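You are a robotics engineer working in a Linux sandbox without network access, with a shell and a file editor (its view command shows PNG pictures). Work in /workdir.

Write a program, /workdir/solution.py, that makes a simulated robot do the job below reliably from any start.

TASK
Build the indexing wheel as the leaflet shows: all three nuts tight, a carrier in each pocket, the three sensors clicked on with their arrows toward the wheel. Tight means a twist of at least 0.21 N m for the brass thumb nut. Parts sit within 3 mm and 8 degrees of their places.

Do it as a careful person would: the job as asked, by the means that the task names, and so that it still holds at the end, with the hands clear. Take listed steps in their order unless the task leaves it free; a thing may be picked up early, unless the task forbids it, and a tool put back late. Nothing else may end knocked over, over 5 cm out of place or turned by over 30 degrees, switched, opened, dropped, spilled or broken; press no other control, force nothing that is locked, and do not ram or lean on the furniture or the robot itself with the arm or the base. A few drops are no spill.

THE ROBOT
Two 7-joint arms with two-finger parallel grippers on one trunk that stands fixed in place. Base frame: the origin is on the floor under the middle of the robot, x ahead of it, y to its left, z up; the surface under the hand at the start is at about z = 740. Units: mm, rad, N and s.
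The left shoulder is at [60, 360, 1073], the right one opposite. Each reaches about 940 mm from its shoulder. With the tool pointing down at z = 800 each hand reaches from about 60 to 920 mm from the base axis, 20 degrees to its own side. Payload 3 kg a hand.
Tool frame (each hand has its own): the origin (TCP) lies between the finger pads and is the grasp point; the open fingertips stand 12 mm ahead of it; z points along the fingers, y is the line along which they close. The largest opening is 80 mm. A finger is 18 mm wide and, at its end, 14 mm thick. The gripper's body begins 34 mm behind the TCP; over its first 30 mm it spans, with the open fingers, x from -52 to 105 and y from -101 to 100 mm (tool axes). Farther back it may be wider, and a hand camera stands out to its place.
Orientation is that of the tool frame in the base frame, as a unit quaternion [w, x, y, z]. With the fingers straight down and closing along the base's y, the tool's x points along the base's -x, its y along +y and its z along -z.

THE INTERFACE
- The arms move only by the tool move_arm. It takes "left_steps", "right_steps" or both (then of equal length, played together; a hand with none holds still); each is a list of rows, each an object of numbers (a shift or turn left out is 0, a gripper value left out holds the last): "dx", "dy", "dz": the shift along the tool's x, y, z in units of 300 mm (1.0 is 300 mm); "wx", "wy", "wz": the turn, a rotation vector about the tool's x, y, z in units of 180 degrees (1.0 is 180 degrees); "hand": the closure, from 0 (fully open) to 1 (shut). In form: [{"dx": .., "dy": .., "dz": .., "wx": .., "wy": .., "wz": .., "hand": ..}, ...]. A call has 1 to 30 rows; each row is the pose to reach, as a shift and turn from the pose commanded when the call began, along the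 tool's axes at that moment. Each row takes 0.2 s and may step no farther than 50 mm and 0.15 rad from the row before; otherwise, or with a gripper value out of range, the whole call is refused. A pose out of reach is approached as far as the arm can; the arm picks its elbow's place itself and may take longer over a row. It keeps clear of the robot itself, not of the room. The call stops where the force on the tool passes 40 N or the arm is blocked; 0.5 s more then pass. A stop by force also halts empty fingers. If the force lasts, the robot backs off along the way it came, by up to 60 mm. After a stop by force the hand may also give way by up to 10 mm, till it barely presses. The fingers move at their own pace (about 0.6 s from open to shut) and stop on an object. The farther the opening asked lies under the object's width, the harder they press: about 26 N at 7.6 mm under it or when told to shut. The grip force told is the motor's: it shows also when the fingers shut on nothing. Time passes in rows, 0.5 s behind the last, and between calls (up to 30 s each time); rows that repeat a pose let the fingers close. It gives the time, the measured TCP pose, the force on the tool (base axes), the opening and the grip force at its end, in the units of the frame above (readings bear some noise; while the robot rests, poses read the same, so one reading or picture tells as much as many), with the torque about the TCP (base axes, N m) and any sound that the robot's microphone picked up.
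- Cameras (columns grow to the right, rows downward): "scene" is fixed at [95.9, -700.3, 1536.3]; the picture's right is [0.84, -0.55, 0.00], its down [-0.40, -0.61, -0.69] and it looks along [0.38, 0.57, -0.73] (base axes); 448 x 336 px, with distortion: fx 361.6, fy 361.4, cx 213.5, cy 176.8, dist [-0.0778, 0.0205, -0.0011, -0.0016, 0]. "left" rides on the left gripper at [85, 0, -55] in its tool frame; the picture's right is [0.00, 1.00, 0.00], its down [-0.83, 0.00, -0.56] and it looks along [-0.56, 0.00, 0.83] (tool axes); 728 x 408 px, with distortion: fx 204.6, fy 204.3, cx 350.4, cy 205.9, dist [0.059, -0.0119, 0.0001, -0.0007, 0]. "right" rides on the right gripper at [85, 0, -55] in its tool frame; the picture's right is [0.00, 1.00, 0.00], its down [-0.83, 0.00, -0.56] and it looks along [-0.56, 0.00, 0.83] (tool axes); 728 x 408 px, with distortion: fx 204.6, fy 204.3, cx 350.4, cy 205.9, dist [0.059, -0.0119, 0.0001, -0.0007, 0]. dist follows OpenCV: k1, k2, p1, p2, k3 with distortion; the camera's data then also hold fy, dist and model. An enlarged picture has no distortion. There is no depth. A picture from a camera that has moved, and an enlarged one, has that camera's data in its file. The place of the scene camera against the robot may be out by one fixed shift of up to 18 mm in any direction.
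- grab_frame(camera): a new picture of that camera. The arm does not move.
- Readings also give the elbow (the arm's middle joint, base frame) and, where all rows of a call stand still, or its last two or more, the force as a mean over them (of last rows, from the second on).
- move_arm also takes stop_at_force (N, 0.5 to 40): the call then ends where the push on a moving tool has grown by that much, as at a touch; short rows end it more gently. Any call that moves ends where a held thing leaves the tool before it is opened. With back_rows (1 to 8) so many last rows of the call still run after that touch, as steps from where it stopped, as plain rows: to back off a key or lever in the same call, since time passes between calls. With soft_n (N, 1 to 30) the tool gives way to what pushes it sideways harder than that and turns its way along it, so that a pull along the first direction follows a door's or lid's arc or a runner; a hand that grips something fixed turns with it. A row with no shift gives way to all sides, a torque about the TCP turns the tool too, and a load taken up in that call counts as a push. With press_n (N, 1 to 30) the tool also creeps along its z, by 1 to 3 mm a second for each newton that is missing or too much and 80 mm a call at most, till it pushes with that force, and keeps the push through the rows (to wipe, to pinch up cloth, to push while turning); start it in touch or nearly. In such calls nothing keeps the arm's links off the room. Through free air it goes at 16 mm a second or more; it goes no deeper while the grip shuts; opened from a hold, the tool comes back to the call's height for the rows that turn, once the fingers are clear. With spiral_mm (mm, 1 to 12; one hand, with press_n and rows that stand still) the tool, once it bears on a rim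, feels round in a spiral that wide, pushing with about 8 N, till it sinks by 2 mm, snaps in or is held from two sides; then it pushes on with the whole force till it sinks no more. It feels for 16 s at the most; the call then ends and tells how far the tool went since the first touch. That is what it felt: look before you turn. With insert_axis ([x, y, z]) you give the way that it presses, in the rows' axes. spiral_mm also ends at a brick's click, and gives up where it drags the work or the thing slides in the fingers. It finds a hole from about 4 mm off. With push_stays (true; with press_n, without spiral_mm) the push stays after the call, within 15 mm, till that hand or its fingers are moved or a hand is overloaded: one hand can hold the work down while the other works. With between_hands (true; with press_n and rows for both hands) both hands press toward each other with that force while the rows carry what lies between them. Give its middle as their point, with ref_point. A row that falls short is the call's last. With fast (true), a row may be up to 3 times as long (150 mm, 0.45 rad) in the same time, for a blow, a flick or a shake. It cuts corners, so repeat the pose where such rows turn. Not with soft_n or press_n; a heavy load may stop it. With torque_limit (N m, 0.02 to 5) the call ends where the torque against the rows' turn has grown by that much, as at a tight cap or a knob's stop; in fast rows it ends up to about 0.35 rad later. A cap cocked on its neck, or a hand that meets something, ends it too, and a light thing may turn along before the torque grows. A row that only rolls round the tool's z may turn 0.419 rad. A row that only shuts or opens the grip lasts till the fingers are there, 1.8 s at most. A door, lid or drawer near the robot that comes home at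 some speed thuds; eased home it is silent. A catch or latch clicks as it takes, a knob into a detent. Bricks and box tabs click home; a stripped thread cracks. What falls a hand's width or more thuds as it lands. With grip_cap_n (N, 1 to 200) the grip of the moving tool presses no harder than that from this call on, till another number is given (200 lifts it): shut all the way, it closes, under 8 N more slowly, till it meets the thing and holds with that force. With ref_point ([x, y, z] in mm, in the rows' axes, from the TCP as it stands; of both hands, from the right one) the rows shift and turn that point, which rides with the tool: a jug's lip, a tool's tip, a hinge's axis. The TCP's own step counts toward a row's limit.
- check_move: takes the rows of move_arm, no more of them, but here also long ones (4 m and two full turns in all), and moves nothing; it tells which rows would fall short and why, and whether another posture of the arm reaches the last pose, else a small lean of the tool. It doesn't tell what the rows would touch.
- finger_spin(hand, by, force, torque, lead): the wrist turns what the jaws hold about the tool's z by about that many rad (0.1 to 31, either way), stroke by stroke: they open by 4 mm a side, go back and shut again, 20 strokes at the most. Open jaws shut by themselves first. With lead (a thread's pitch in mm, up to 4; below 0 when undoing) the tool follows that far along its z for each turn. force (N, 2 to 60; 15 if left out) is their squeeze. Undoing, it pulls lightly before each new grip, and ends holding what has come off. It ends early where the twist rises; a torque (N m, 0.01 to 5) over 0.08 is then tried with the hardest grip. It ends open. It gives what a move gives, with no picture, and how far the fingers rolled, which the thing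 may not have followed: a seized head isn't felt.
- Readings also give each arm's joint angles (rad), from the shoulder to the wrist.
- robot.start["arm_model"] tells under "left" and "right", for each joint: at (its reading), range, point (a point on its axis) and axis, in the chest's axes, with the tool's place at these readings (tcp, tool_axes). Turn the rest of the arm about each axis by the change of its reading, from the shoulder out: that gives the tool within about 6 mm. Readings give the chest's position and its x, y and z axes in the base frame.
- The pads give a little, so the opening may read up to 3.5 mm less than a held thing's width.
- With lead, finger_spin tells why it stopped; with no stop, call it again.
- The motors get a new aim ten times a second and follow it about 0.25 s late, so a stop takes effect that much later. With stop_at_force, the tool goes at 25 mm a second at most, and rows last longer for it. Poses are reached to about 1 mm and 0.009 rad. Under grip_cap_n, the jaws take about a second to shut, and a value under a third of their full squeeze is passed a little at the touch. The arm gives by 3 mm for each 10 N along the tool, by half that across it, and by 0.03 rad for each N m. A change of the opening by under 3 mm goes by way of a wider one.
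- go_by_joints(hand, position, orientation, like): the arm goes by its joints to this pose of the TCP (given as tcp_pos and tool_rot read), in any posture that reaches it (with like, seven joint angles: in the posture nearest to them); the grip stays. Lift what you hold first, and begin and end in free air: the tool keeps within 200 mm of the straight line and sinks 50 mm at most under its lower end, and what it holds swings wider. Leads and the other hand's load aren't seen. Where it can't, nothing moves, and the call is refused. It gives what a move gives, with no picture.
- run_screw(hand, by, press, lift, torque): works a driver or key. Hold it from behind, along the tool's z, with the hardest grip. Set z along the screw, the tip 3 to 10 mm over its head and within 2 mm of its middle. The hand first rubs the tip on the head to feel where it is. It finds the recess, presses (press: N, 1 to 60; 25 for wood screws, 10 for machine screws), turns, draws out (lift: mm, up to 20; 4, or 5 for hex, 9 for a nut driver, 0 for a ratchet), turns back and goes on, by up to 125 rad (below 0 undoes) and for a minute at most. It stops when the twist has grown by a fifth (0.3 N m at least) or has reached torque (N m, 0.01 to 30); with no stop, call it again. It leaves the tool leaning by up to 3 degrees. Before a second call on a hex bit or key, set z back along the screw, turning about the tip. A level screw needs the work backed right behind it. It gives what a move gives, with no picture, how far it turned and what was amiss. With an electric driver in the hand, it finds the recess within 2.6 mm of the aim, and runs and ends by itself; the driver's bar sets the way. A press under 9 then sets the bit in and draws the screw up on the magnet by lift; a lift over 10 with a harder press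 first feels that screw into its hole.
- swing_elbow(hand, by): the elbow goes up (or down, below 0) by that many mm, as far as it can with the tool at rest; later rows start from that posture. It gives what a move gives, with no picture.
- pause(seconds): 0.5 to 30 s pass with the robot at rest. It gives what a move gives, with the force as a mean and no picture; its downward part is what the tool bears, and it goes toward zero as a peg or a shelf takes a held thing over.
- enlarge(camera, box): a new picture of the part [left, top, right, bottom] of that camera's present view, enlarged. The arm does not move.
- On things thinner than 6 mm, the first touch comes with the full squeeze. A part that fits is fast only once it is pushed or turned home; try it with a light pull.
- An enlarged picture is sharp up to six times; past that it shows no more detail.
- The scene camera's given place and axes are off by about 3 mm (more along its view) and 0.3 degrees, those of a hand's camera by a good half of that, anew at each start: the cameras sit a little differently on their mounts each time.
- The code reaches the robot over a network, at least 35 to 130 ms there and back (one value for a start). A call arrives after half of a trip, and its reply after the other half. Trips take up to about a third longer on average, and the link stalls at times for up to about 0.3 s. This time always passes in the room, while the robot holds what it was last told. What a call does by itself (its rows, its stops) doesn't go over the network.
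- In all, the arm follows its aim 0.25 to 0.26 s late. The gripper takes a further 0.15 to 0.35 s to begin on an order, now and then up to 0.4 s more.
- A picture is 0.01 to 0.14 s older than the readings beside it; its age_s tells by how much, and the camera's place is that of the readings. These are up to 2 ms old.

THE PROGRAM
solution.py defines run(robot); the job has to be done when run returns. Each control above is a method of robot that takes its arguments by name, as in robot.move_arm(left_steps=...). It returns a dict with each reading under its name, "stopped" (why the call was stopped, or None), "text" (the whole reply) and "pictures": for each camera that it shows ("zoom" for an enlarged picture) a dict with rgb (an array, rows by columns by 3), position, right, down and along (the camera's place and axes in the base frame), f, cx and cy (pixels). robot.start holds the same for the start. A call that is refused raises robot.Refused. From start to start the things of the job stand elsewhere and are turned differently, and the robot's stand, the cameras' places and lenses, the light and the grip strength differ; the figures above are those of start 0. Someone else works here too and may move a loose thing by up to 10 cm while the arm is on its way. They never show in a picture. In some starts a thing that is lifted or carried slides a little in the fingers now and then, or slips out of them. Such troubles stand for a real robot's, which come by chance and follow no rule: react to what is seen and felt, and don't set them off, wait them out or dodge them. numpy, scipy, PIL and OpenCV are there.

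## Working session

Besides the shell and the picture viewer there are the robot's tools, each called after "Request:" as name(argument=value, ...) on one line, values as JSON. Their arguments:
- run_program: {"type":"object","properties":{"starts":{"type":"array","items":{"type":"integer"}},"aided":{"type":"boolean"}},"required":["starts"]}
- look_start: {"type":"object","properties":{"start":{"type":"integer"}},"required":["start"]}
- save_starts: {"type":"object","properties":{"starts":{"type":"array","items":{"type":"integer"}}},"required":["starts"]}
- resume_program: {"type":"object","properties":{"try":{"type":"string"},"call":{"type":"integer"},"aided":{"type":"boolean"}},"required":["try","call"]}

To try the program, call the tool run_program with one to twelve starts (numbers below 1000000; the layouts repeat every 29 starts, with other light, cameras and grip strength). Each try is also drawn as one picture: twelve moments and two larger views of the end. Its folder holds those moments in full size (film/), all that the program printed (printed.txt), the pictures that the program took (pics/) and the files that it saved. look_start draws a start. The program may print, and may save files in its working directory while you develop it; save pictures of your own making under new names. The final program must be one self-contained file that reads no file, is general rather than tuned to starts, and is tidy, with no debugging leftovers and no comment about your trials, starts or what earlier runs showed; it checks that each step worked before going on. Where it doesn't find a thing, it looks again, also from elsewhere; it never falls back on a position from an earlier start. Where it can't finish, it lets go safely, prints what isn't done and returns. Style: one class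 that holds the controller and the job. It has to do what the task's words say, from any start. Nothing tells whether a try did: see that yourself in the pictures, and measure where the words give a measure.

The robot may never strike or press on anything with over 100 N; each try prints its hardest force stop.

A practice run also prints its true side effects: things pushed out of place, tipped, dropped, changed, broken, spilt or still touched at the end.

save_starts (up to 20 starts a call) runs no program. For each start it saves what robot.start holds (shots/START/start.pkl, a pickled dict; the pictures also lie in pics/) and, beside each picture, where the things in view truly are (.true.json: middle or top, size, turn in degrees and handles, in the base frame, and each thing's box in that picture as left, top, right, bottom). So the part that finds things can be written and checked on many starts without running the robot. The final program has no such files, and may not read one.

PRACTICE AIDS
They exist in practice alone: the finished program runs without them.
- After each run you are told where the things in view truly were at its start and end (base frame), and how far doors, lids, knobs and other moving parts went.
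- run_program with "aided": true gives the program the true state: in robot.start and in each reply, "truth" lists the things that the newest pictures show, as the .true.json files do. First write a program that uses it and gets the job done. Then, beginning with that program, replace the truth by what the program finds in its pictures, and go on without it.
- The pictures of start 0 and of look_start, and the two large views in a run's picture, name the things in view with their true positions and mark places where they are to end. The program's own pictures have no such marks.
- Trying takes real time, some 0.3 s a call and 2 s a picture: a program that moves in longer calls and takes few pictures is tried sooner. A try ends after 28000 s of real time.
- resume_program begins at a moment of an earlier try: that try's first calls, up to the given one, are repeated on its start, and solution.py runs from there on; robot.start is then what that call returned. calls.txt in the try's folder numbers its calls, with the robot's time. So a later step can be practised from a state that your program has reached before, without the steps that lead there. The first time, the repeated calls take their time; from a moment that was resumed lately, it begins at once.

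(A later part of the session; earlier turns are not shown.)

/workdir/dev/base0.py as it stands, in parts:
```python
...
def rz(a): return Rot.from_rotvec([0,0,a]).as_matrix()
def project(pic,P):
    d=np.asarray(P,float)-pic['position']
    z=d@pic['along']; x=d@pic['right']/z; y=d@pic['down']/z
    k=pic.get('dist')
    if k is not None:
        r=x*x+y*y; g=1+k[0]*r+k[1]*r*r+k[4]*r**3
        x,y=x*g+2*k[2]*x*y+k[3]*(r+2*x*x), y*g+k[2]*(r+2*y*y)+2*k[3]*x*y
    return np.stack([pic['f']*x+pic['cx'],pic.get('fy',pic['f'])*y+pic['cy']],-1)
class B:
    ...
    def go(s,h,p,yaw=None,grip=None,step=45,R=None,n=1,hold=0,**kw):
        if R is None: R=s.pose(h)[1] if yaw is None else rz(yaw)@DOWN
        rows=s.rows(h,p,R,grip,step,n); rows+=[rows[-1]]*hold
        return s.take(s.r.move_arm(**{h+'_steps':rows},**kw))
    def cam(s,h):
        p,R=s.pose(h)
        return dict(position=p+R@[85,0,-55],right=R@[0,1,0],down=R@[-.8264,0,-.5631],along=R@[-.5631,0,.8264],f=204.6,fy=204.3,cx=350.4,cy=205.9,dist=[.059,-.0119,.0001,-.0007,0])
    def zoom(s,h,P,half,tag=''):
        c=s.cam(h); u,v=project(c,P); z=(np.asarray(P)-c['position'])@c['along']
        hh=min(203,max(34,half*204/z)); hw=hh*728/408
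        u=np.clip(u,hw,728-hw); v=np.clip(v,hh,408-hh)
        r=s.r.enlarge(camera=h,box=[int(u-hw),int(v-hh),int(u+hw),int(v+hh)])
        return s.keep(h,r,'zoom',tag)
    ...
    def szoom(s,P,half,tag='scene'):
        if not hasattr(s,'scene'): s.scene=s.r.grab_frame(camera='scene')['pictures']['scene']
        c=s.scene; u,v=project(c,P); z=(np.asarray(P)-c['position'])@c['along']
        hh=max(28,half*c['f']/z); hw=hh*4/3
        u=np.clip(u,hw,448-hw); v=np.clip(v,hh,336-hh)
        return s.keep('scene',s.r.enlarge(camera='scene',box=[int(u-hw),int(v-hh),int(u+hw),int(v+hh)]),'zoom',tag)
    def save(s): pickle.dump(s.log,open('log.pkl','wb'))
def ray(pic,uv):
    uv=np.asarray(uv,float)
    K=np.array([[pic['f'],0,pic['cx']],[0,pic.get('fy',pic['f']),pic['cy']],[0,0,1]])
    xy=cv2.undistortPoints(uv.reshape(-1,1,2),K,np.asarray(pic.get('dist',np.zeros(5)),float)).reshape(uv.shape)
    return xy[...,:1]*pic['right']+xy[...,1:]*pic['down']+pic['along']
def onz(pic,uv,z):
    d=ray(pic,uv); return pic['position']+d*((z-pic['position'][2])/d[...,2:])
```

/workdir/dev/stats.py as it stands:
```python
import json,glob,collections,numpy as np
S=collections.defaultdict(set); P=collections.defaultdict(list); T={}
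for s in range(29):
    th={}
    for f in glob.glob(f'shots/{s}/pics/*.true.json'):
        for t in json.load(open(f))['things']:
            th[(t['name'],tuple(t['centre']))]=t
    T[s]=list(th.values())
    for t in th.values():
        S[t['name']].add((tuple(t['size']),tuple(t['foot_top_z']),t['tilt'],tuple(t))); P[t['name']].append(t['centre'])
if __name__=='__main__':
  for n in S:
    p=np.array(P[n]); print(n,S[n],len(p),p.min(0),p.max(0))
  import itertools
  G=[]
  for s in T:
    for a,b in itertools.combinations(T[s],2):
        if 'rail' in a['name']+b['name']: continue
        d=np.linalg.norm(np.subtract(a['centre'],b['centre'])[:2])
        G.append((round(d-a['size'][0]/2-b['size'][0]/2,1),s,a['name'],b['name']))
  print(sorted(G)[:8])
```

View /workdir/v/b.png

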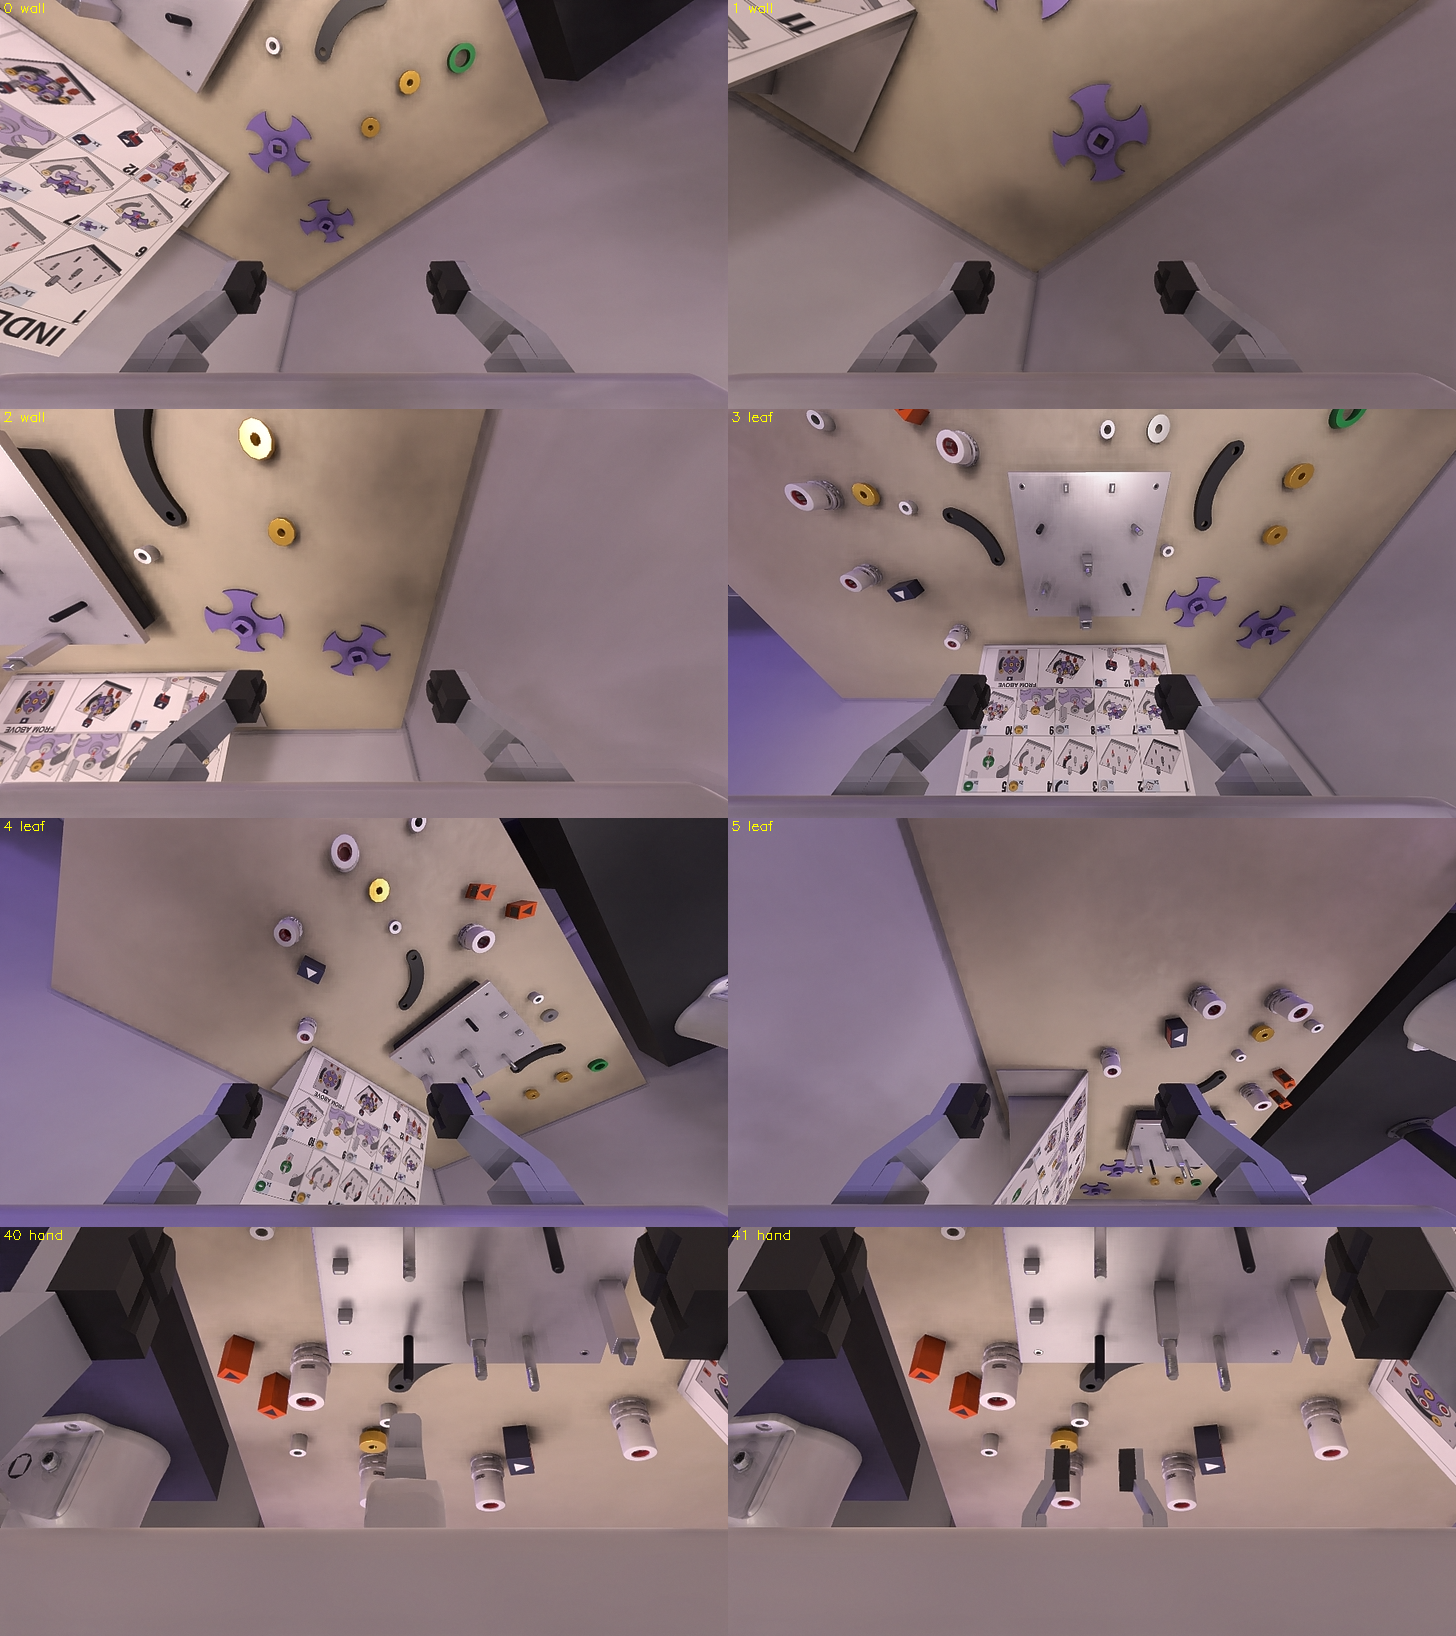

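View /workdir/v/a.png

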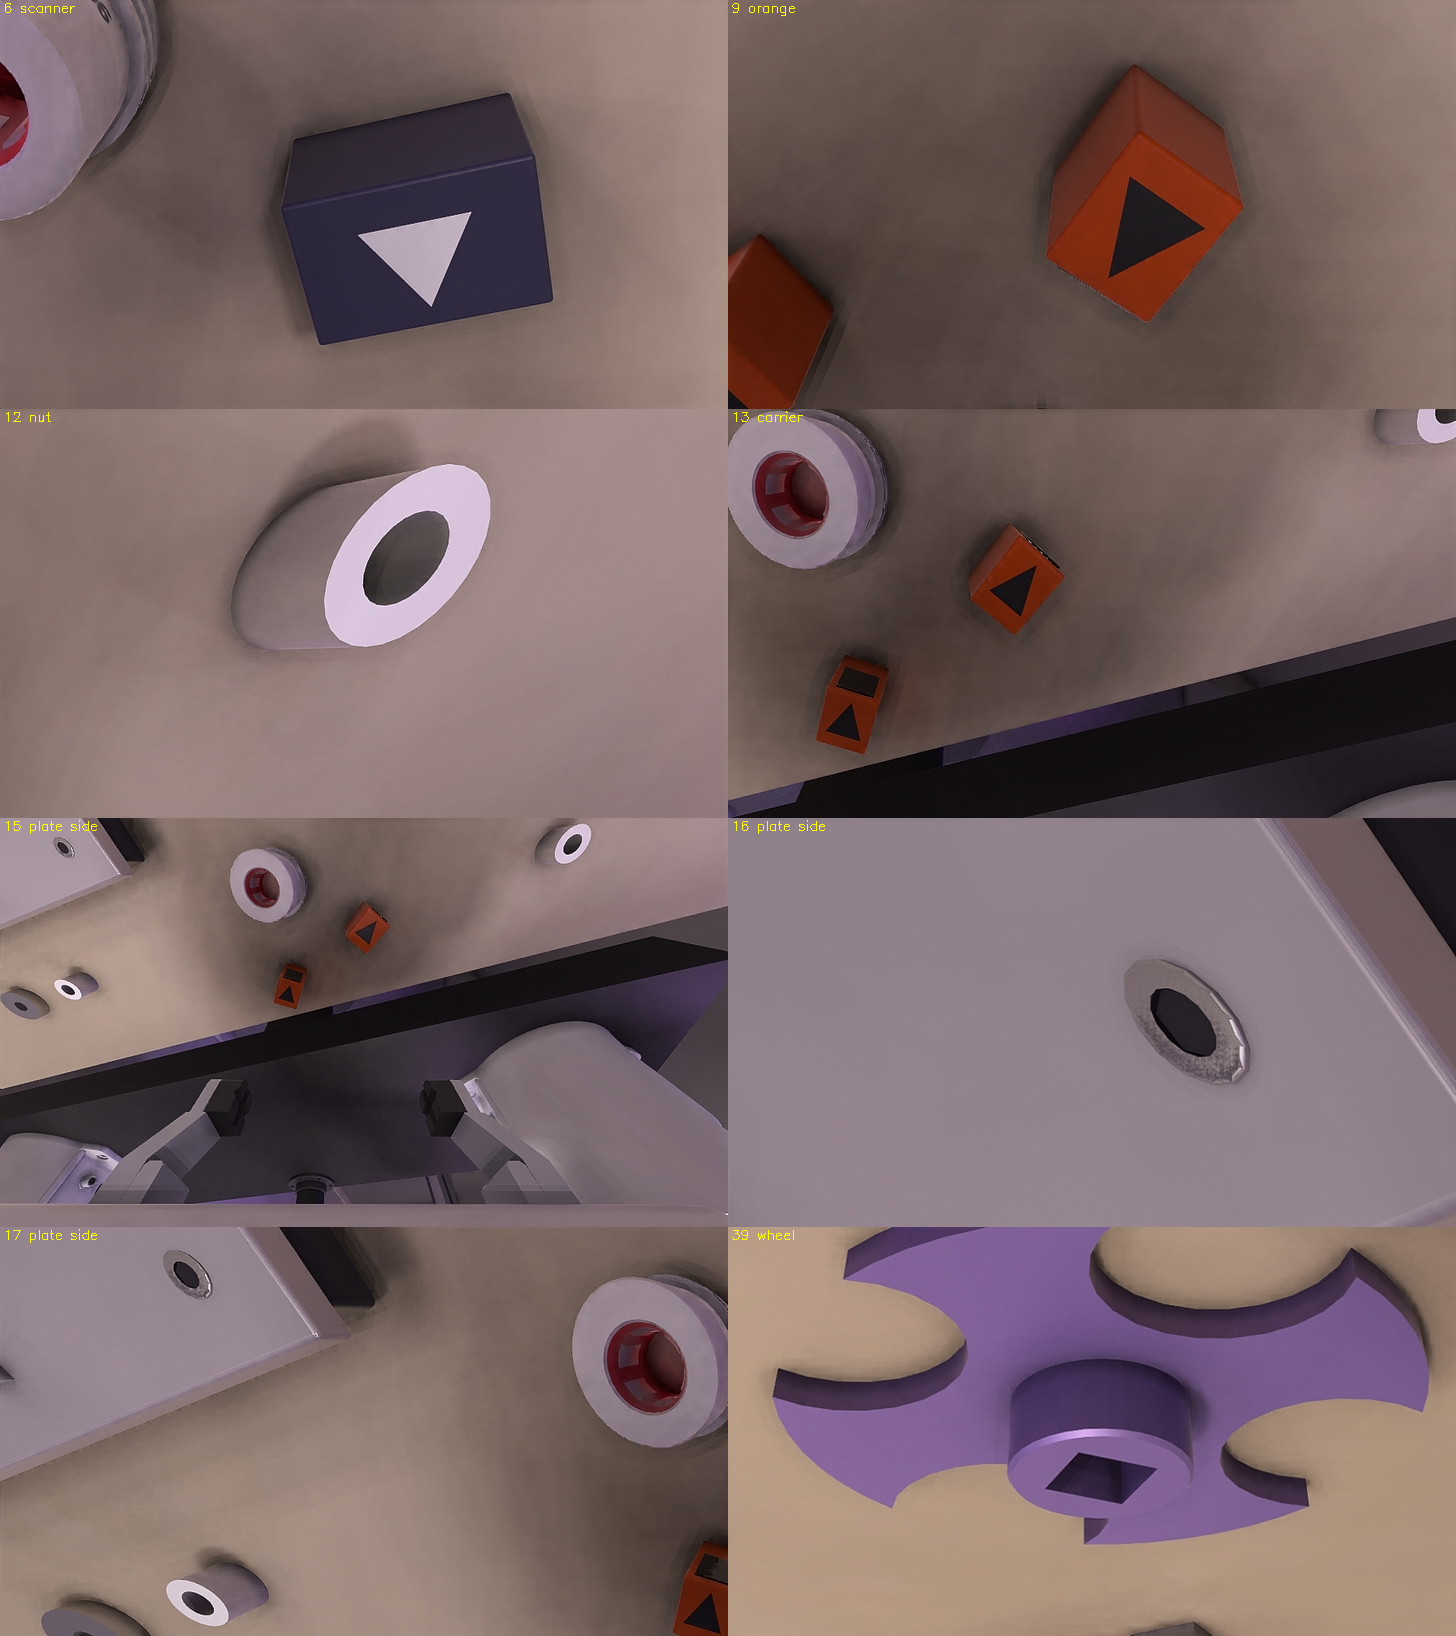

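```bash
cd /workdir && python3 - <<'E'
import pickle,numpy as np
L=pickle.load(open('runs/007_start1/log.pkl','rb'))
for i in (8,9,10,11,12,18):
    s=L[i]['st']; p,R=L[i]['pose']; print(i,p,round(np.arctan2(-R[0,1],R[1,1]),2),s['stopped'],s['right_joint angles'],s["right joints allow a turn about the tool's z of"])
print(L[12]['st']['text'])
E
sed -n 20,36p runs/007_start1/calls.txt
```

```text
8 [ 497.8 -322.7  859.7] 3.1 None [0.133, 0.098, -0.045, 2.606, 0.017, 0.433, -3.032] [5.236, -0.524]
9 [ 268.1 -139.   860.6] -0.01 None [0.393, -0.262, 0.538, 3.014, 0.365, 0.38, 0.579] [2.094, -5.061]
10 [ 245.9 -120.5  859.9] 1.6 None [0.707, -0.241, 0.262, 3.028, 0.178, 0.349, -0.812] [3.491, -3.491]
11 [ 227.2 -139.7  859.4] 3.1 None [0.089, -0.543, 1.162, 3.033, 1.018, 0.593, -2.836] [5.061, -0.698]
12 [ 230.1 -164.6  863. ] 2.86 None [-0.126, -1.545, 1.578, 3.032, 1.571, 1.545, -2.876] [4.887, -0.698]
18 [461.5  21.2 945.9] -0.0 None [-1.089, -1.4, 1.47, 2.07, 1.374, 1.583, -0.026] [2.094, -3.665]
t: 38.1
left_tcp_pos: [451.6, 351.0, 1049.5]
left_tool_rot: [-0.003, -0.003, 1.0, -0.001]
left_contact_force: [0.1, 0.5, -0.5]
left_wrist_torque: [0.01, -0.01, 0.01]
left_width: 80.1
left_finger_force: 0.2
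left_joint angles: [-0.023, -0.452, 0.044, 2.588, 0.024, 1.009, 0.009]
left_elbow: [-4.9, 355.7, 1392.1]
right_tcp_pos: [230.1, -164.6, 863.0]
right_tool_rot: [0.003, 0.99, -0.14, 0.0]
right_contact_force: [0.4, 0.5, -0.2]
right_wrist_torque: [0.01, 0.0, -0.01]
right_width: 80.0
right_finger_force: 0.1
right_joint angles: [-0.126, -1.545, 1.578, 3.032, 1.571, 1.545, -2.876]
right_elbow: [-241.6, -237.2, 1081.6]
right hand out of reach, approached as far as the arm can: row 1 (row 1: joint 4 at its end (1 is at the shoulder); short by 13.0 mm and 0.105 rad)
right joints allow a turn about the tool's z of: [4.887, -0.698]
chest position: [-0.1, -0.0, 1073.0]
chest axes: [[1.0, 0.0, 0.0], [0.0, 1.0, 0.0], [0.0, 0.0, 1.0]]
20 29.6 s move_arm
21 29.7 s enlarge
22 33.0 s move_arm
23 33.0 s enlarge
24 36.0 s move_arm
25 36.1 s enlarge
26 37.3 s move_arm
27 38.1 s move_arm
28 38.2 s enlarge
29 38.3 s enlarge
30 38.4 s enlarge
31 38.5 s enlarge
32 38.6 s enlarge
33 38.7 s enlarge
34 39.5 s move_arm
35 44.5 s move_arm
36 44.6 s enlarge
```

```bash
cd /workdir && python3 - <<'E'
import sys; sys.path.insert(0,'dev')
from base0 import *
from stats import T
np.set_printoptions(precision=1,suppress=True,linewidth=160)
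L=pickle.load(open('runs/007_start1/log.pkl','rb'))
S=pickle.load(open('shots/1/start.pkl','rb'))['pictures']
def tri(obs):
    A=np.zeros((3,3)); b=np.zeros(3)
    for p,uv in obs:
        d=ray(p,np.array(uv,float)); d/=np.linalg.norm(d); M=np.eye(3)-np.outer(d,d); A+=M; b+=M@p['position']
    X=np.linalg.solve(A,b); return X,[np.linalg.norm(project(p,X)-uv).round(1) for p,uv in obs]
P=lambda i:L[i]['pic']
print('table corners',onz(P(0),[[548,122],[293,290]],740),onz(P(1),[[308,270],[690,5]],740),onz(P(3),[[529,290],[118,288]],740),onz(P(2),[[402,319],[486,0]],740))
print('wall corner line in xy planes')
for i,uvs in ((0,[[293,310],[283,370]]),(1,[[307,300],[296,370]]),(2,[[410,330],[420,370]]),(3,[[545,310],[607,380]])):
    r=ray(P(i),np.array(uvs,float)); c=P(i)['position']; print(i,c[:2],[ (c[:2]+q[:2]*(900-c[0])/q[0]) for q in r],r[0,1]/r[0,0])
print('leaf BL',tri([(P(0),[229,174]),(P(3),[438,234]),(P(1),[187,11])]))
print('leaf BR',tri([(P(3),[255,236]),(P(4),[313,229]),(P(5),[359,253])]))
print('leaf TL',tri([(P(0),[59,357]),(S['scene'],[94,49])]))
print('foot',onz(P(1),[[126,151]],742),onz(P(5),[[267,252]],742))
out=[]
for s in T:
    for t in T[s]:
        c=np.array(t['centre'][:2]); l=np.linalg.norm(c-[60,360]); r=np.linalg.norm(c-[60,-360])
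        if not(305<l<760 or 305<r<760) or c[1]>440: print(s,t['name'],c,round(l),round(r))
E
```

```text
table corners [[209.5 524.6 740. ]
 [868.5 518.1 740. ]] [[866.6 521.9 740. ]
 [331.1 530.8 740. ]] [[ 884.1  531.5  740. ]
 [ 873.6 -656.1  740. ]] [[869.1 530.7 740. ]
 [320.1 528.9 740. ]]
wall corner line in xy planes
0 [388.9 239.2] [array([900. , 551.3]), array([900. , 559.3])] 0.6106916917475956
1 [591.8 338.7] [array([900. , 553.4]), array([900. , 553.2])] 0.6965831435079729
2 [363.9 400.9] [array([900., 552.]), array([900. , 552.7])] 0.2819266087408913
3 [336.1  -0.1] [array([900. , 546.6]), array([900. , 558.9])] 0.9695444983475611
leaf BL (array([665.5, 211.7, 744.9]), [np.float64(0.5), np.float64(0.6), np.float64(1.0)])
leaf BR (array([ 672.3, -209.7,  745.2]), [np.float64(1.1), np.float64(0.4), np.float64(1.1)])
leaf TL (array([ 823.7,  210.3, 1000.6]), [np.float64(1.0), np.float64(0.4)])
foot [[853.  212.8 742. ]] [[ 867.2 -208.3  742. ]]
0 white spacer [399. 444.] 349 873
0 white test carrier [ 340. -414.] 823 285
2 green thrust ring [334. 398.] 277 806
2 steel clamp collar [463. 471.] 418 924
4 purple star wheel [475. 453.] 425 913
5 steel clamp collar [347. 416.] 292 827
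6 brass thumb nut [ 345. -380.] 793 286
7 steel clamp collar [379. 441.] 329 862
7 brass thumb nut [ 300. -363.] 762 240
8 steel clamp collar [440. 448.] 390 893
11 white spacer [335. 358.] 275 769
12 green thrust ring [492. 475.] 447 940
13 brass thumb nut [313. 391.] 255 792
14 curved guide rail [ 824. -253.] 980 771
14 steel clamp collar [514. 462.] 465 939
15 steel clamp collar [300. 425.] 249 821
15 brass thumb nut [348. 350.] 288 766
16 curved guide rail [ 348. -382.] 796 289
19 white spacer [390. 464.] 346 888
19 steel clamp collar [300. 372.] 240 770
20 white test carrier [ 844. -321.] 1038 785
21 steel clamp collar [336. 471.] 297 876
24 white spacer [ 363. -365.] 786 303
24 steel clamp collar [333. 367.] 273 777
26 green thrust ring [358. 354.] 298 774
26 brass thumb nut [409. 482.] 370 911
28 white spacer [329. 454.] 285 857
28 brass thumb nut [353. 392.] 295 807
```

```bash
cd /workdir && python3 - <<'E'
import sys; sys.path.insert(0,'dev')
from stats import T
print([(t['name'][-7:],t['centre'][:2]) for t in T[19]])
E
cat dev/base0.py > solution.py; cat >> solution.py <<'E'
def run(robot):
    b=B(robot)
    P=np.array([400,-430,880.])
    for yaw,g in ((-0.39,80),(-0.39+1.57,80),(-0.39+3.14,30)):
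        b.go('right',P,yaw,grip=g,hold=3); b.szoom(P+[0,0,40],85,'hand')
        if yaw<0: b.szoom(P+[0,0,160],190,'hand')
    b.go('right',[450,-250,950],0,grip=80)
    T=robot.start['truth']
    for n in ('nut','carrier','rail'):
        t=min([t for t in T if n in t['name']],key=lambda t:t['centre'][1])
        b.szoom(t['centre'],20,n)
        c=np.array(t['centre'])
        if n!='rail':
            b.go('right',[c[0],c[1]-110,900],1.57)
            b.go('right',[c[0],c[1]-110,765],1.57,stop_at_force=10); b.zoom('right',c,30,n)
            b.go('right',[c[0],c[1]-110,900],1.57)
    b.szoom([510,20,800],60,'plate')
    b.save()
E
```

```text
[(' spacer', [565.0, -207.0]), (' spacer', [460.0, 355.0]), (' spacer', [314.0, -35.0]), (' spacer', [390.0, 464.0]), ('de rail', [445.0, -440.0]), ('de rail', [656.0, 18.0]), ('st ring', [326.0, 25.0]), ('r wheel', [583.0, 215.0]), ('r wheel', [582.0, 410.0]), (' collar', [300.0, 372.0]), ('carrier', [514.0, -280.0]), ('carrier', [390.0, -191.0]), ('carrier', [465.0, -210.0]), ('carrier', [648.0, -162.0]), ('umb nut', [550.0, -440.0]), ('umb nut', [447.0, 225.0])]
```

Request:
run_program(starts=[19], aided=true)

```text
start 19: the program ran to its end; ended at 34 s after 21 calls; force stops 0; side effects: none; picture: runs/008_start19/film.png
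truly, at the start (base frame, mm): white spacer middle [565.0, -207.0, 748.0], turned -89.0 degrees; white spacer middle [460.0, 355.0, 748.0], turned -90.0 degrees; white spacer middle [314.0, -35.0, 748.0], turned 10.0 degrees; white spacer middle [390.0, 464.0, 748.0], turned 172.0 degrees; curved guide rail middle [445.0, -440.0, 745.0], turned 64.0 degrees; curved guide rail middle [656.0, 18.0, 745.0], turned 179.0 degrees; green thrust ring middle [326.0, 25.0, 745.0], turned 168.0 degrees; purple star wheel middle [583.0, 215.0, 748.0], turned -60.0 degrees; purple star wheel middle [582.0, 410.0, 748.0], turned -76.0 degrees; steel clamp collar middle [300.0, 372.0, 744.0], turned -121.0 degrees; white test carrier middle [514.0, -280.0, 763.0], turned -137.0 degrees; white test carrier middle [390.0, -191.0, 763.0], turned 177.0 degrees; white test carrier middle [465.0, -210.0, 763.0], turned -167.0 degrees; white test carrier middle [648.0, -162.0, 763.0], turned -132.0 degrees; brass thumb nut middle [550.0, -440.0, 748.0], turned 94.0 degrees; brass thumb nut middle [447.0, 225.0, 748.0], turned -118.0 degrees
truly, at the end (base frame, mm): white spacer middle [565.0, -207.0, 748.0], turned -89.0 degrees; white spacer middle [460.0, 355.0, 748.0], turned -90.0 degrees; white spacer middle [314.0, -35.0, 748.0], turned 10.0 degrees; white spacer middle [390.0, 464.0, 748.0], turned 172.0 degrees; curved guide rail middle [445.0, -440.0, 745.0], turned 64.0 degrees; curved guide rail middle [656.0, 18.0, 745.0], turned 179.0 degrees; green thrust ring middle [326.0, 25.0, 745.0], turned 168.0 degrees; purple star wheel middle [583.0, 215.0, 748.0], turned -60.0 degrees; purple star wheel middle [582.0, 410.0, 748.0], turned -76.0 degrees; steel clamp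 collar middle [300.0, 372.0, 744.0], turned -121.0 degrees; white test carrier middle [514.0, -280.0, 763.0], turned -137.0 degrees; white test carrier middle [390.0, -191.0, 763.0], turned 177.0 degrees; white test carrier middle [465.0, -210.0, 763.0], turned -167.0 degrees; white test carrier middle [648.0, -162.0, 763.0], turned -132.0 degrees; brass thumb nut middle [550.0, -440.0, 748.0], turned 94.0 degrees; brass thumb nut middle [447.0, 225.0, 748.0], turned -118.0 degrees
```

```bash
cd /workdir && python3 - <<'E'
import sys; sys.path.insert(0,'dev')
from base0 import *
L=pickle.load(open('runs/008_start19/log.pkl','rb'))
ims=[]
for i,l in enumerate(L):
    im=l['pic']['rgb'][:,:,::-1].copy()
    if l['tag']=='hand':
        p,R=l['pose']
        ax=1 if i==2 else 0
        for a in (-100,-50,0,50,100):
            for z in (12,-34,-64,-100,-150,-200,-250):
                q=np.zeros(3); q[ax]=a; q[2]=z
                cv2.circle(im,tuple(np.round(project(l['pic'],p+R@q)).astype(int)),2,(0,255,0),-1)
    if im.shape[1]>448: im=cv2.resize(im[:,90:638],(448,333))
    ims.append(cv2.resize(im,(448,333)))
ims+=[ims[0]*0]*2
cv2.imwrite('v/a.png',np.vstack([np.hstack(ims[i*4:i*4+4]) for i in range(3)]))
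E
```

```text
Traceback (most recent call last):
  File "<stdin>", line 8, in <module>
TypeError: cannot unpack non-iterable NoneType object
```

View /workdir/v/a.png

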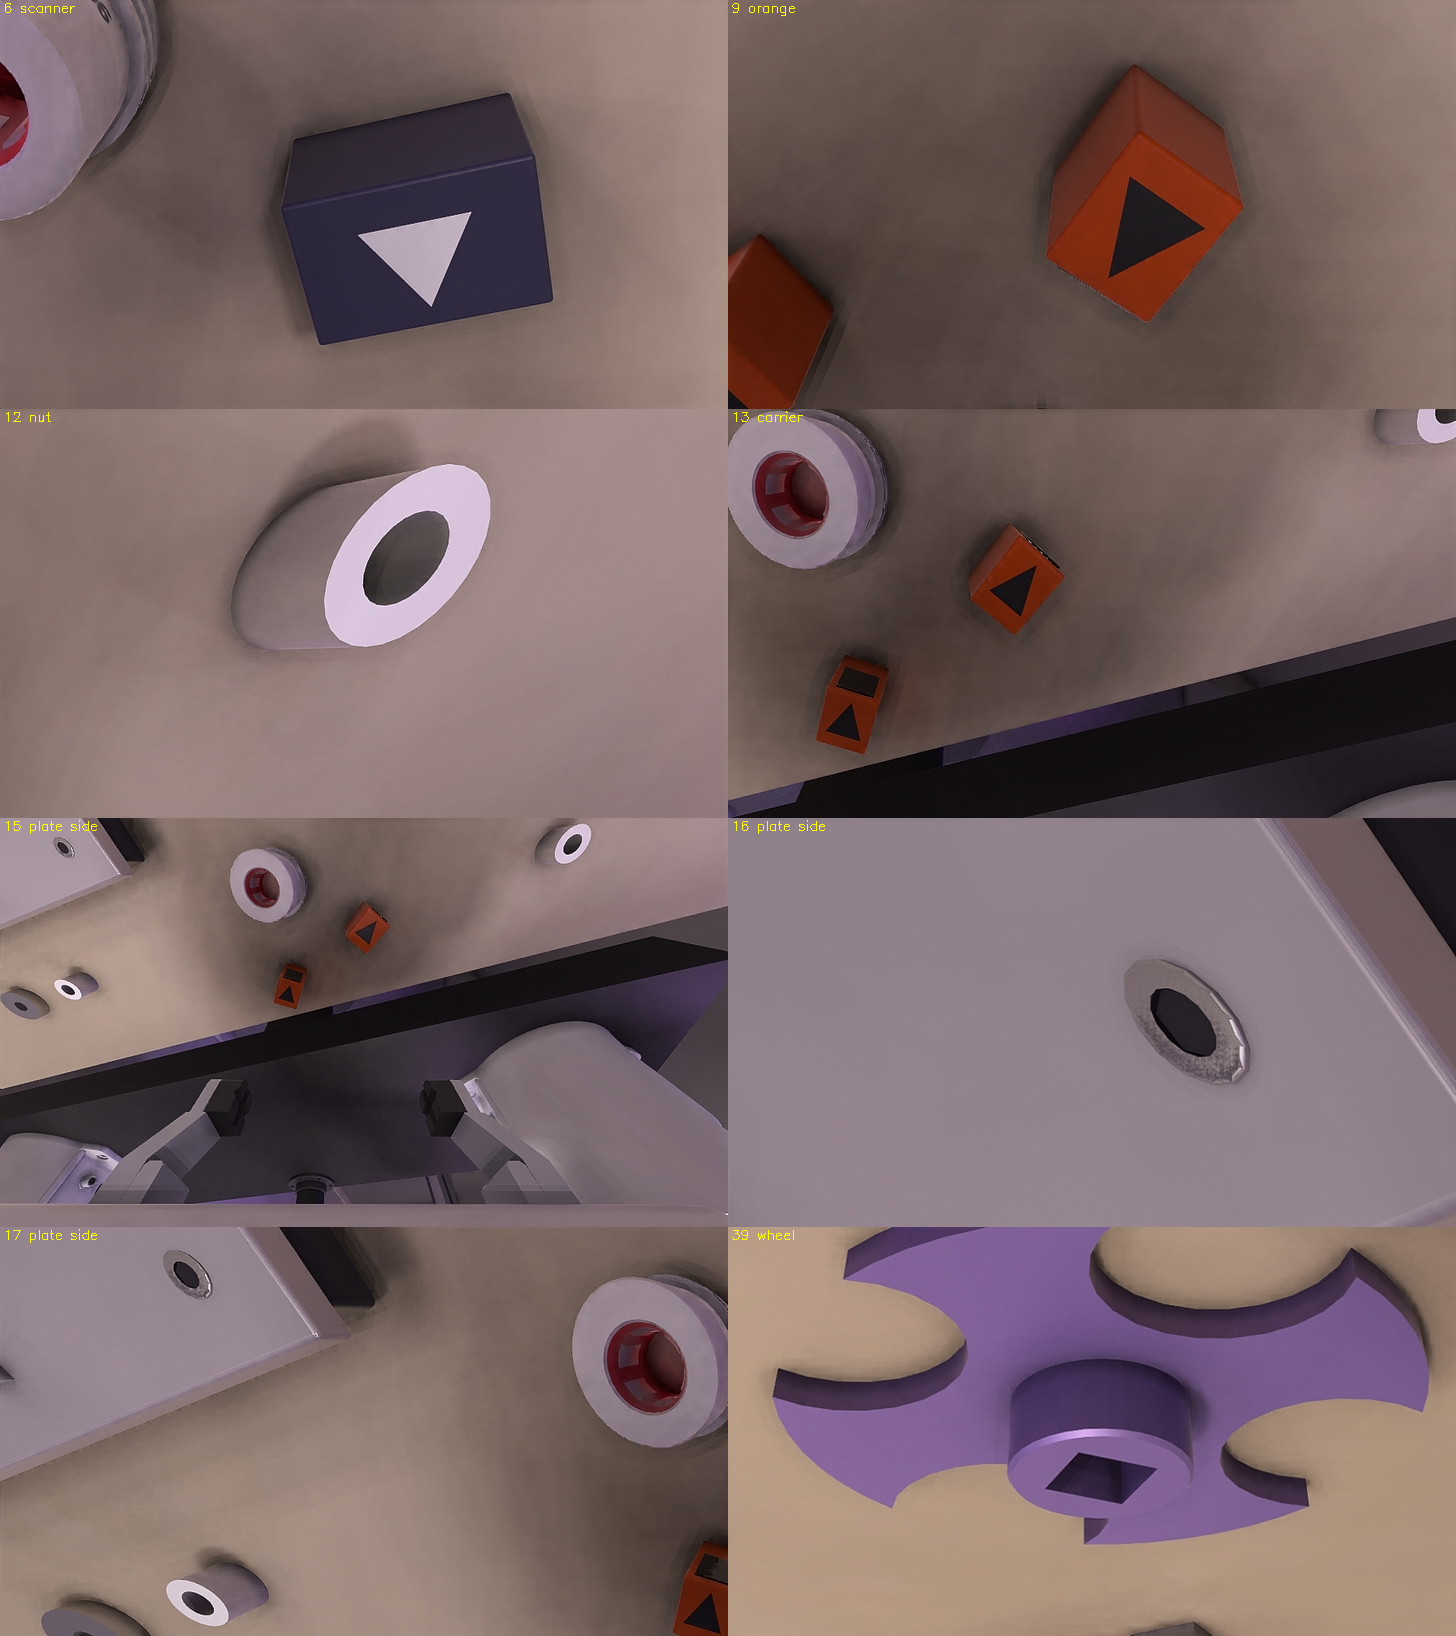

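```bash
cd /workdir && rm v/a.png; python3 - <<'E'
import sys; sys.path.insert(0,'dev')
from base0 import *
L=pickle.load(open('runs/008_start19/log.pkl','rb'))
ims=[]
for i,l in enumerate(L):
    im=l['pic']['rgb'][:,:,::-1].copy()
    if l['tag']=='hand':
        q=l['st']['right_tool_rot']; p=np.array(l['st']['right_tcp_pos']); R=Rot.from_quat([q[1],q[2],q[3],q[0]]).as_matrix()
        ax=1 if i==2 else 0
        for a in (-100,-50,0,50,100):
            for z in (12,-34,-64,-100,-150,-200,-250):
                q=np.zeros(3); q[ax]=a; q[2]=z
                cv2.circle(im,tuple(map(int,np.round(project(l['pic'],p+R@q)))),2,(0,255,0),-1)
    if im.shape[1]>448: im=cv2.resize(im[:,90:638],(448,333))
    ims.append(cv2.resize(im,(448,333)))
ims+=[ims[0]*0]*2
cv2.imwrite('v/a.png',np.vstack([np.hstack(ims[i*4:i*4+4]) for i in range(3)]))
E
```

```text
(no output)
```

View /workdir/v/a.png

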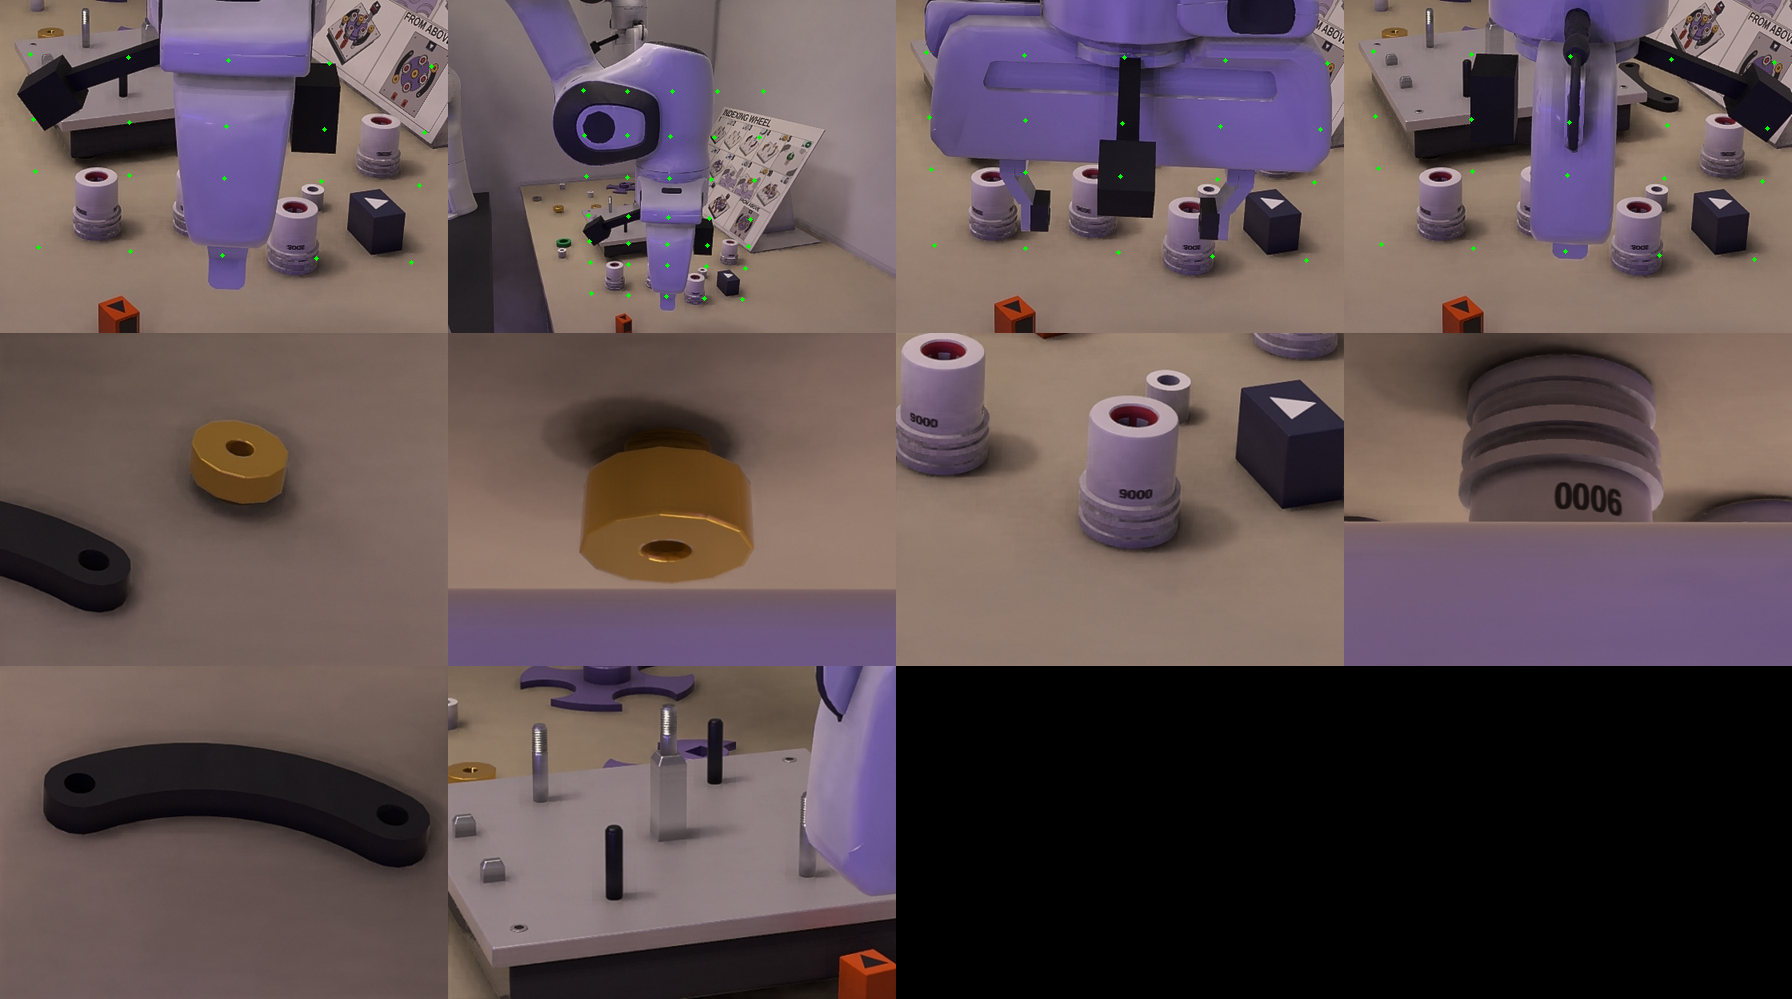

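```bash
cd /workdir && cat > dev/ef.py <<'E'
import sys; sys.path.insert(0,'dev')
from base0 import *
np.set_printoptions(precision=2,suppress=True,linewidth=170)
def circle(r,z,c=(0,0),n=48):
    a=np.arange(n)*2*np.pi/n
    return np.c_[c[0]+r*np.cos(a),c[1]+r*np.sin(a),a*0+z,-np.sin(a),np.cos(a),a*0]
def poly(pts,z,n=10):
    pts=np.array(pts,float); out=[]
    for a,b in zip(pts,np.roll(pts,-1,0)):
        t=((np.arange(n)+1)/(n+1))[:,None]; d=(b-a)/np.linalg.norm(b-a)
        out.append(np.c_[a+(b-a)*t,t*0+z,t*0+d,t*0])
    return np.vstack(out)
def rect(a,b,z,c=(0,0),n=10): return poly(np.array([[a,b],[-a,b],[-a,-b],[a,-b]])+c,z,n)
def rod(c,r,z0,z1,cam,n=8):
    d=np.array(c)-cam[:2]; D=np.linalg.norm(d); d/=D; s=min(r/D,.99); nn=np.array([-d[1],d[0]])
    return np.vstack([np.c_[np.tile(c+r*(k*nn*np.sqrt(1-s*s)-d*s),(n,1)),np.linspace(z0,z1,n),np.tile([0,0,1],(n,1))] for k in(-1,1)])
def place(E,p,yaw):
    R=rz(yaw); return np.c_[E[:,:3]@R.T+p,E[:,3:]@R.T]
MOUNT=np.array([[0,-.8270,-.5622],[1,0,0],[0,-.5622,.8270]])
def corr(l,c,mode='cam'):
    pic=dict(l['pic']); A=np.stack([pic['right'],pic['down'],pic['along']],1)
    R=A@MOUNT.T
    base=pic['position'] if mode=='cam' else l['pose'][0]+R@[85,0,-55]
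    pic['position']=base+R@c[:3]
    A=A@Rot.from_rotvec(c[3:6]/1000).as_matrix()
    pic['right'],pic['down'],pic['along']=A.T
    if len(c)>6: pic['f']=pic['f']*(1+c[6]/1000)
    return pic
def match(pic,E,w):
    if 'lin' not in pic: pic['lin']=cv2.GaussianBlur(np.log(pic['rgb'].astype(np.float32)+25),(0,0),0.7)
    uv=project(pic,E[:,:3]); t=project(pic,E[:,:3]+0.1*E[:,3:])-uv; t/=np.linalg.norm(t,axis=1)[:,None]
    n=np.c_[-t[:,1],t[:,0]]; s=np.arange(-w-1.5,w+1.51,0.5)
    prof=0
    for k in(-1,0,1):
        q=(uv[:,None]+k*t[:,None]+s[None,:,None]*n[:,None]).astype(np.float32)
        prof=prof+cv2.remap(pic['lin'],q[...,0],q[...,1],cv2.INTER_LINEAR,borderMode=cv2.BORDER_REPLICATE)/3
    g=np.linalg.norm(prof[:,4:]-prof[:,:-4],axis=2); s=s[2:-2]
    pk=(g[:,1:-1]>=g[:,2:])&(g[:,1:-1]>=g[:,:-2])
    sc=pk*g[:,1:-1]/(g[:,1:-1]+0.15)*np.exp(-0.5*(s[1:-1]/w)**2)
    i=sc.argmax(1)+1; r=np.arange(len(i)); a,b,c=g[r,i-1],g[r,i],g[r,i+1]
    d=s[i]+0.25*(c-a)/np.maximum(2*b-a-c,1e-6)
    h,W=pic['rgb'].shape[:2]
    wt=(sc.max(1)>0)*np.clip((b-0.03)/0.1,0,1)*(uv[:,0]>3)*(uv[:,0]<W-4)*(uv[:,1]>3)*(uv[:,1]<h-4)
    return uv+np.clip(d,-w-1,w+1)[:,None]*n,n,wt
def fit(fn,x0,sig,ws=(10,6,4,3,2,2)):
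    x=np.array(x0,float); sig=np.array(sig,float)
    for w in ws:
        M=[match(p,E,w) for p,E in fn(x)]
        U=np.vstack([m[0] for m in M]); N=np.vstack([m[1] for m in M]); W=np.concatenate([m[2] for m in M])
        res=lambda x:((np.vstack([project(p,E[:,:3]) for p,E in fn(x)])-U)*N).sum(1)
        r=res(x); J=np.stack([(res(x+1e-4*e)-r)/1e-4 for e in np.eye(len(x))],1); dx=np.zeros(len(x))
        for it in range(6):
            k=W/(1+((r+J@dx)/(w/4))**2)
            H=J.T@(J*k[:,None])+np.diag(1/sig**2)
            dx=-np.linalg.solve(H,J.T@(k*r)+(x-x0)/sig**2)
        x=x+dx
    r=res(x)
    return x,r,W,np.sqrt(np.diag(np.linalg.inv(H)))*0.3
def draw(pic,E,sc=1,col=(0,255,0)):
    im=cv2.resize(pic['rgb'][:,:,::-1].copy(),None,fx=sc,fy=sc)
    for u,v in project(pic,E[:,:3]):
        u,v=int(round((u+.5)*sc-.5)),int(round((v+.5)*sc-.5))
        if 0<=u<im.shape[1] and 0<=v<im.shape[0]: im[v,u]=col
    return im
def load(r):
    L=pickle.load(open(f'runs/{r}/log.pkl','rb'))
    for l in L: l['pic']['lin']=cv2.GaussianBlur(np.log(l['pic']['rgb'].astype(np.float32)+25),(0,0),0.7)
    return L
E
cat > dev/cal.py <<'E'
from ef import *
A=load('006_start1'); Bv=load('007_start1')
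def plate(g,cam):
    a,b,su,sv,sr,sz,pu,pv,pr=g
    return np.vstack([rect(a,b,0,n=40)]+[circle(sr,sz,(i*su,j*sv),16) for i in(-1,1) for j in(-1,1)]+[rod(np.array([k*pu,k*pv]),pr,8,31,cam) for k in(-1,1)])
g0=[118,110,102,94,2.2,0.4,49.3,70.4,4]
if __name__=='__main__':
  for name,V in (('006R',[l for l in A if l['tag']=='plate']),('007R',[l for l in Bv[18:35]]),('007R4',[l for l in Bv[18:35] if l['tag']=='plate']),('007L',Bv[35:39])):
    for mode in('cam','tcp'):
        def fn(x):
            o=[]
            for l in V:
                p=corr(l,x[4:11],mode); o.append((p,place(plate(x[11:],p['position']-x[:3]),x[:3],x[3]/100)))
            return o
        x0=np.r_[451,20,778,0,np.zeros(7),g0]
        x,r,W,sd=fit(fn,x0,[10,10,.01,3,3,3,3,5,5,5,.001]+[.01]*9,(10,6,4))
        x,r,W,sd=fit(fn,x,[10,10,.01,3,3,3,3,5,5,5,.001]+[1]*9,(4,3,2,2))
        print(name,mode,x[:4],x[4:11],x[11:],'mad',np.median(abs(r[W>.5])).round(3))
E
cd /workdir; python3 dev/cal.py
```

```text
006R cam [451.05  20.   778.    -0.03] [ 0.81  1.   -0.54  0.84 -1.11 -0.46 -0.  ] [117.96 110.6  101.94  93.4    2.15   0.62  49.21  70.31   4.1 ] mad 0.287
006R tcp [449.8   19.77 778.     0.31] [ 0.79  0.55 -1.06  1.06  1.6  -3.21 -0.  ] [117.99 110.68 101.81  93.31   2.15   0.86  49.22  70.31   4.11] mad 0.254
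007R cam [451.12  20.06 778.    -0.01] [ 1.28  1.32 -3.96  2.92 -1.43 -1.01 -0.  ] [118.22 110.62 101.77  93.18   2.17   0.92  49.12  70.21   4.07] mad 0.247
007R tcp [449.86  19.86 778.     0.14] [ 1.87  1.59 -4.    1.26 -2.16 -2.35 -0.  ] [118.11 110.66 101.81  93.28   2.17   0.7   49.18  70.43   4.05] mad 0.253
007R4 cam [451.13  20.1  778.    -0.05] [ 1.55  1.29 -3.79  1.91 -1.39 -0.84  0.  ] [118.08 110.59 101.98  93.33   2.11   0.61  49.2   70.31   4.07] mad 0.193
007R4 tcp [449.81  19.91 778.    -0.02] [ 1.94  1.06 -3.77  0.75 -0.5  -1.04  0.  ] [117.94 110.62 101.91  93.35   2.11   0.49  49.28  70.37   4.08] mad 0.205
007L cam [449.21  19.88 778.     0.11] [ 2.85 -0.25 -7.13 -0.41  1.13 -1.38  0.  ] [118.   110.46 101.91  93.39   2.06   0.49  49.32  70.29   4.04] mad 0.223
007L tcp [449.97  19.79 778.     0.04] [ 2.82 -0.16 -7.13 -0.38  0.49 -0.98  0.  ] [118.05 110.49 101.8   93.29   2.08   0.73  49.27  70.23   4.04] mad 0.248
```

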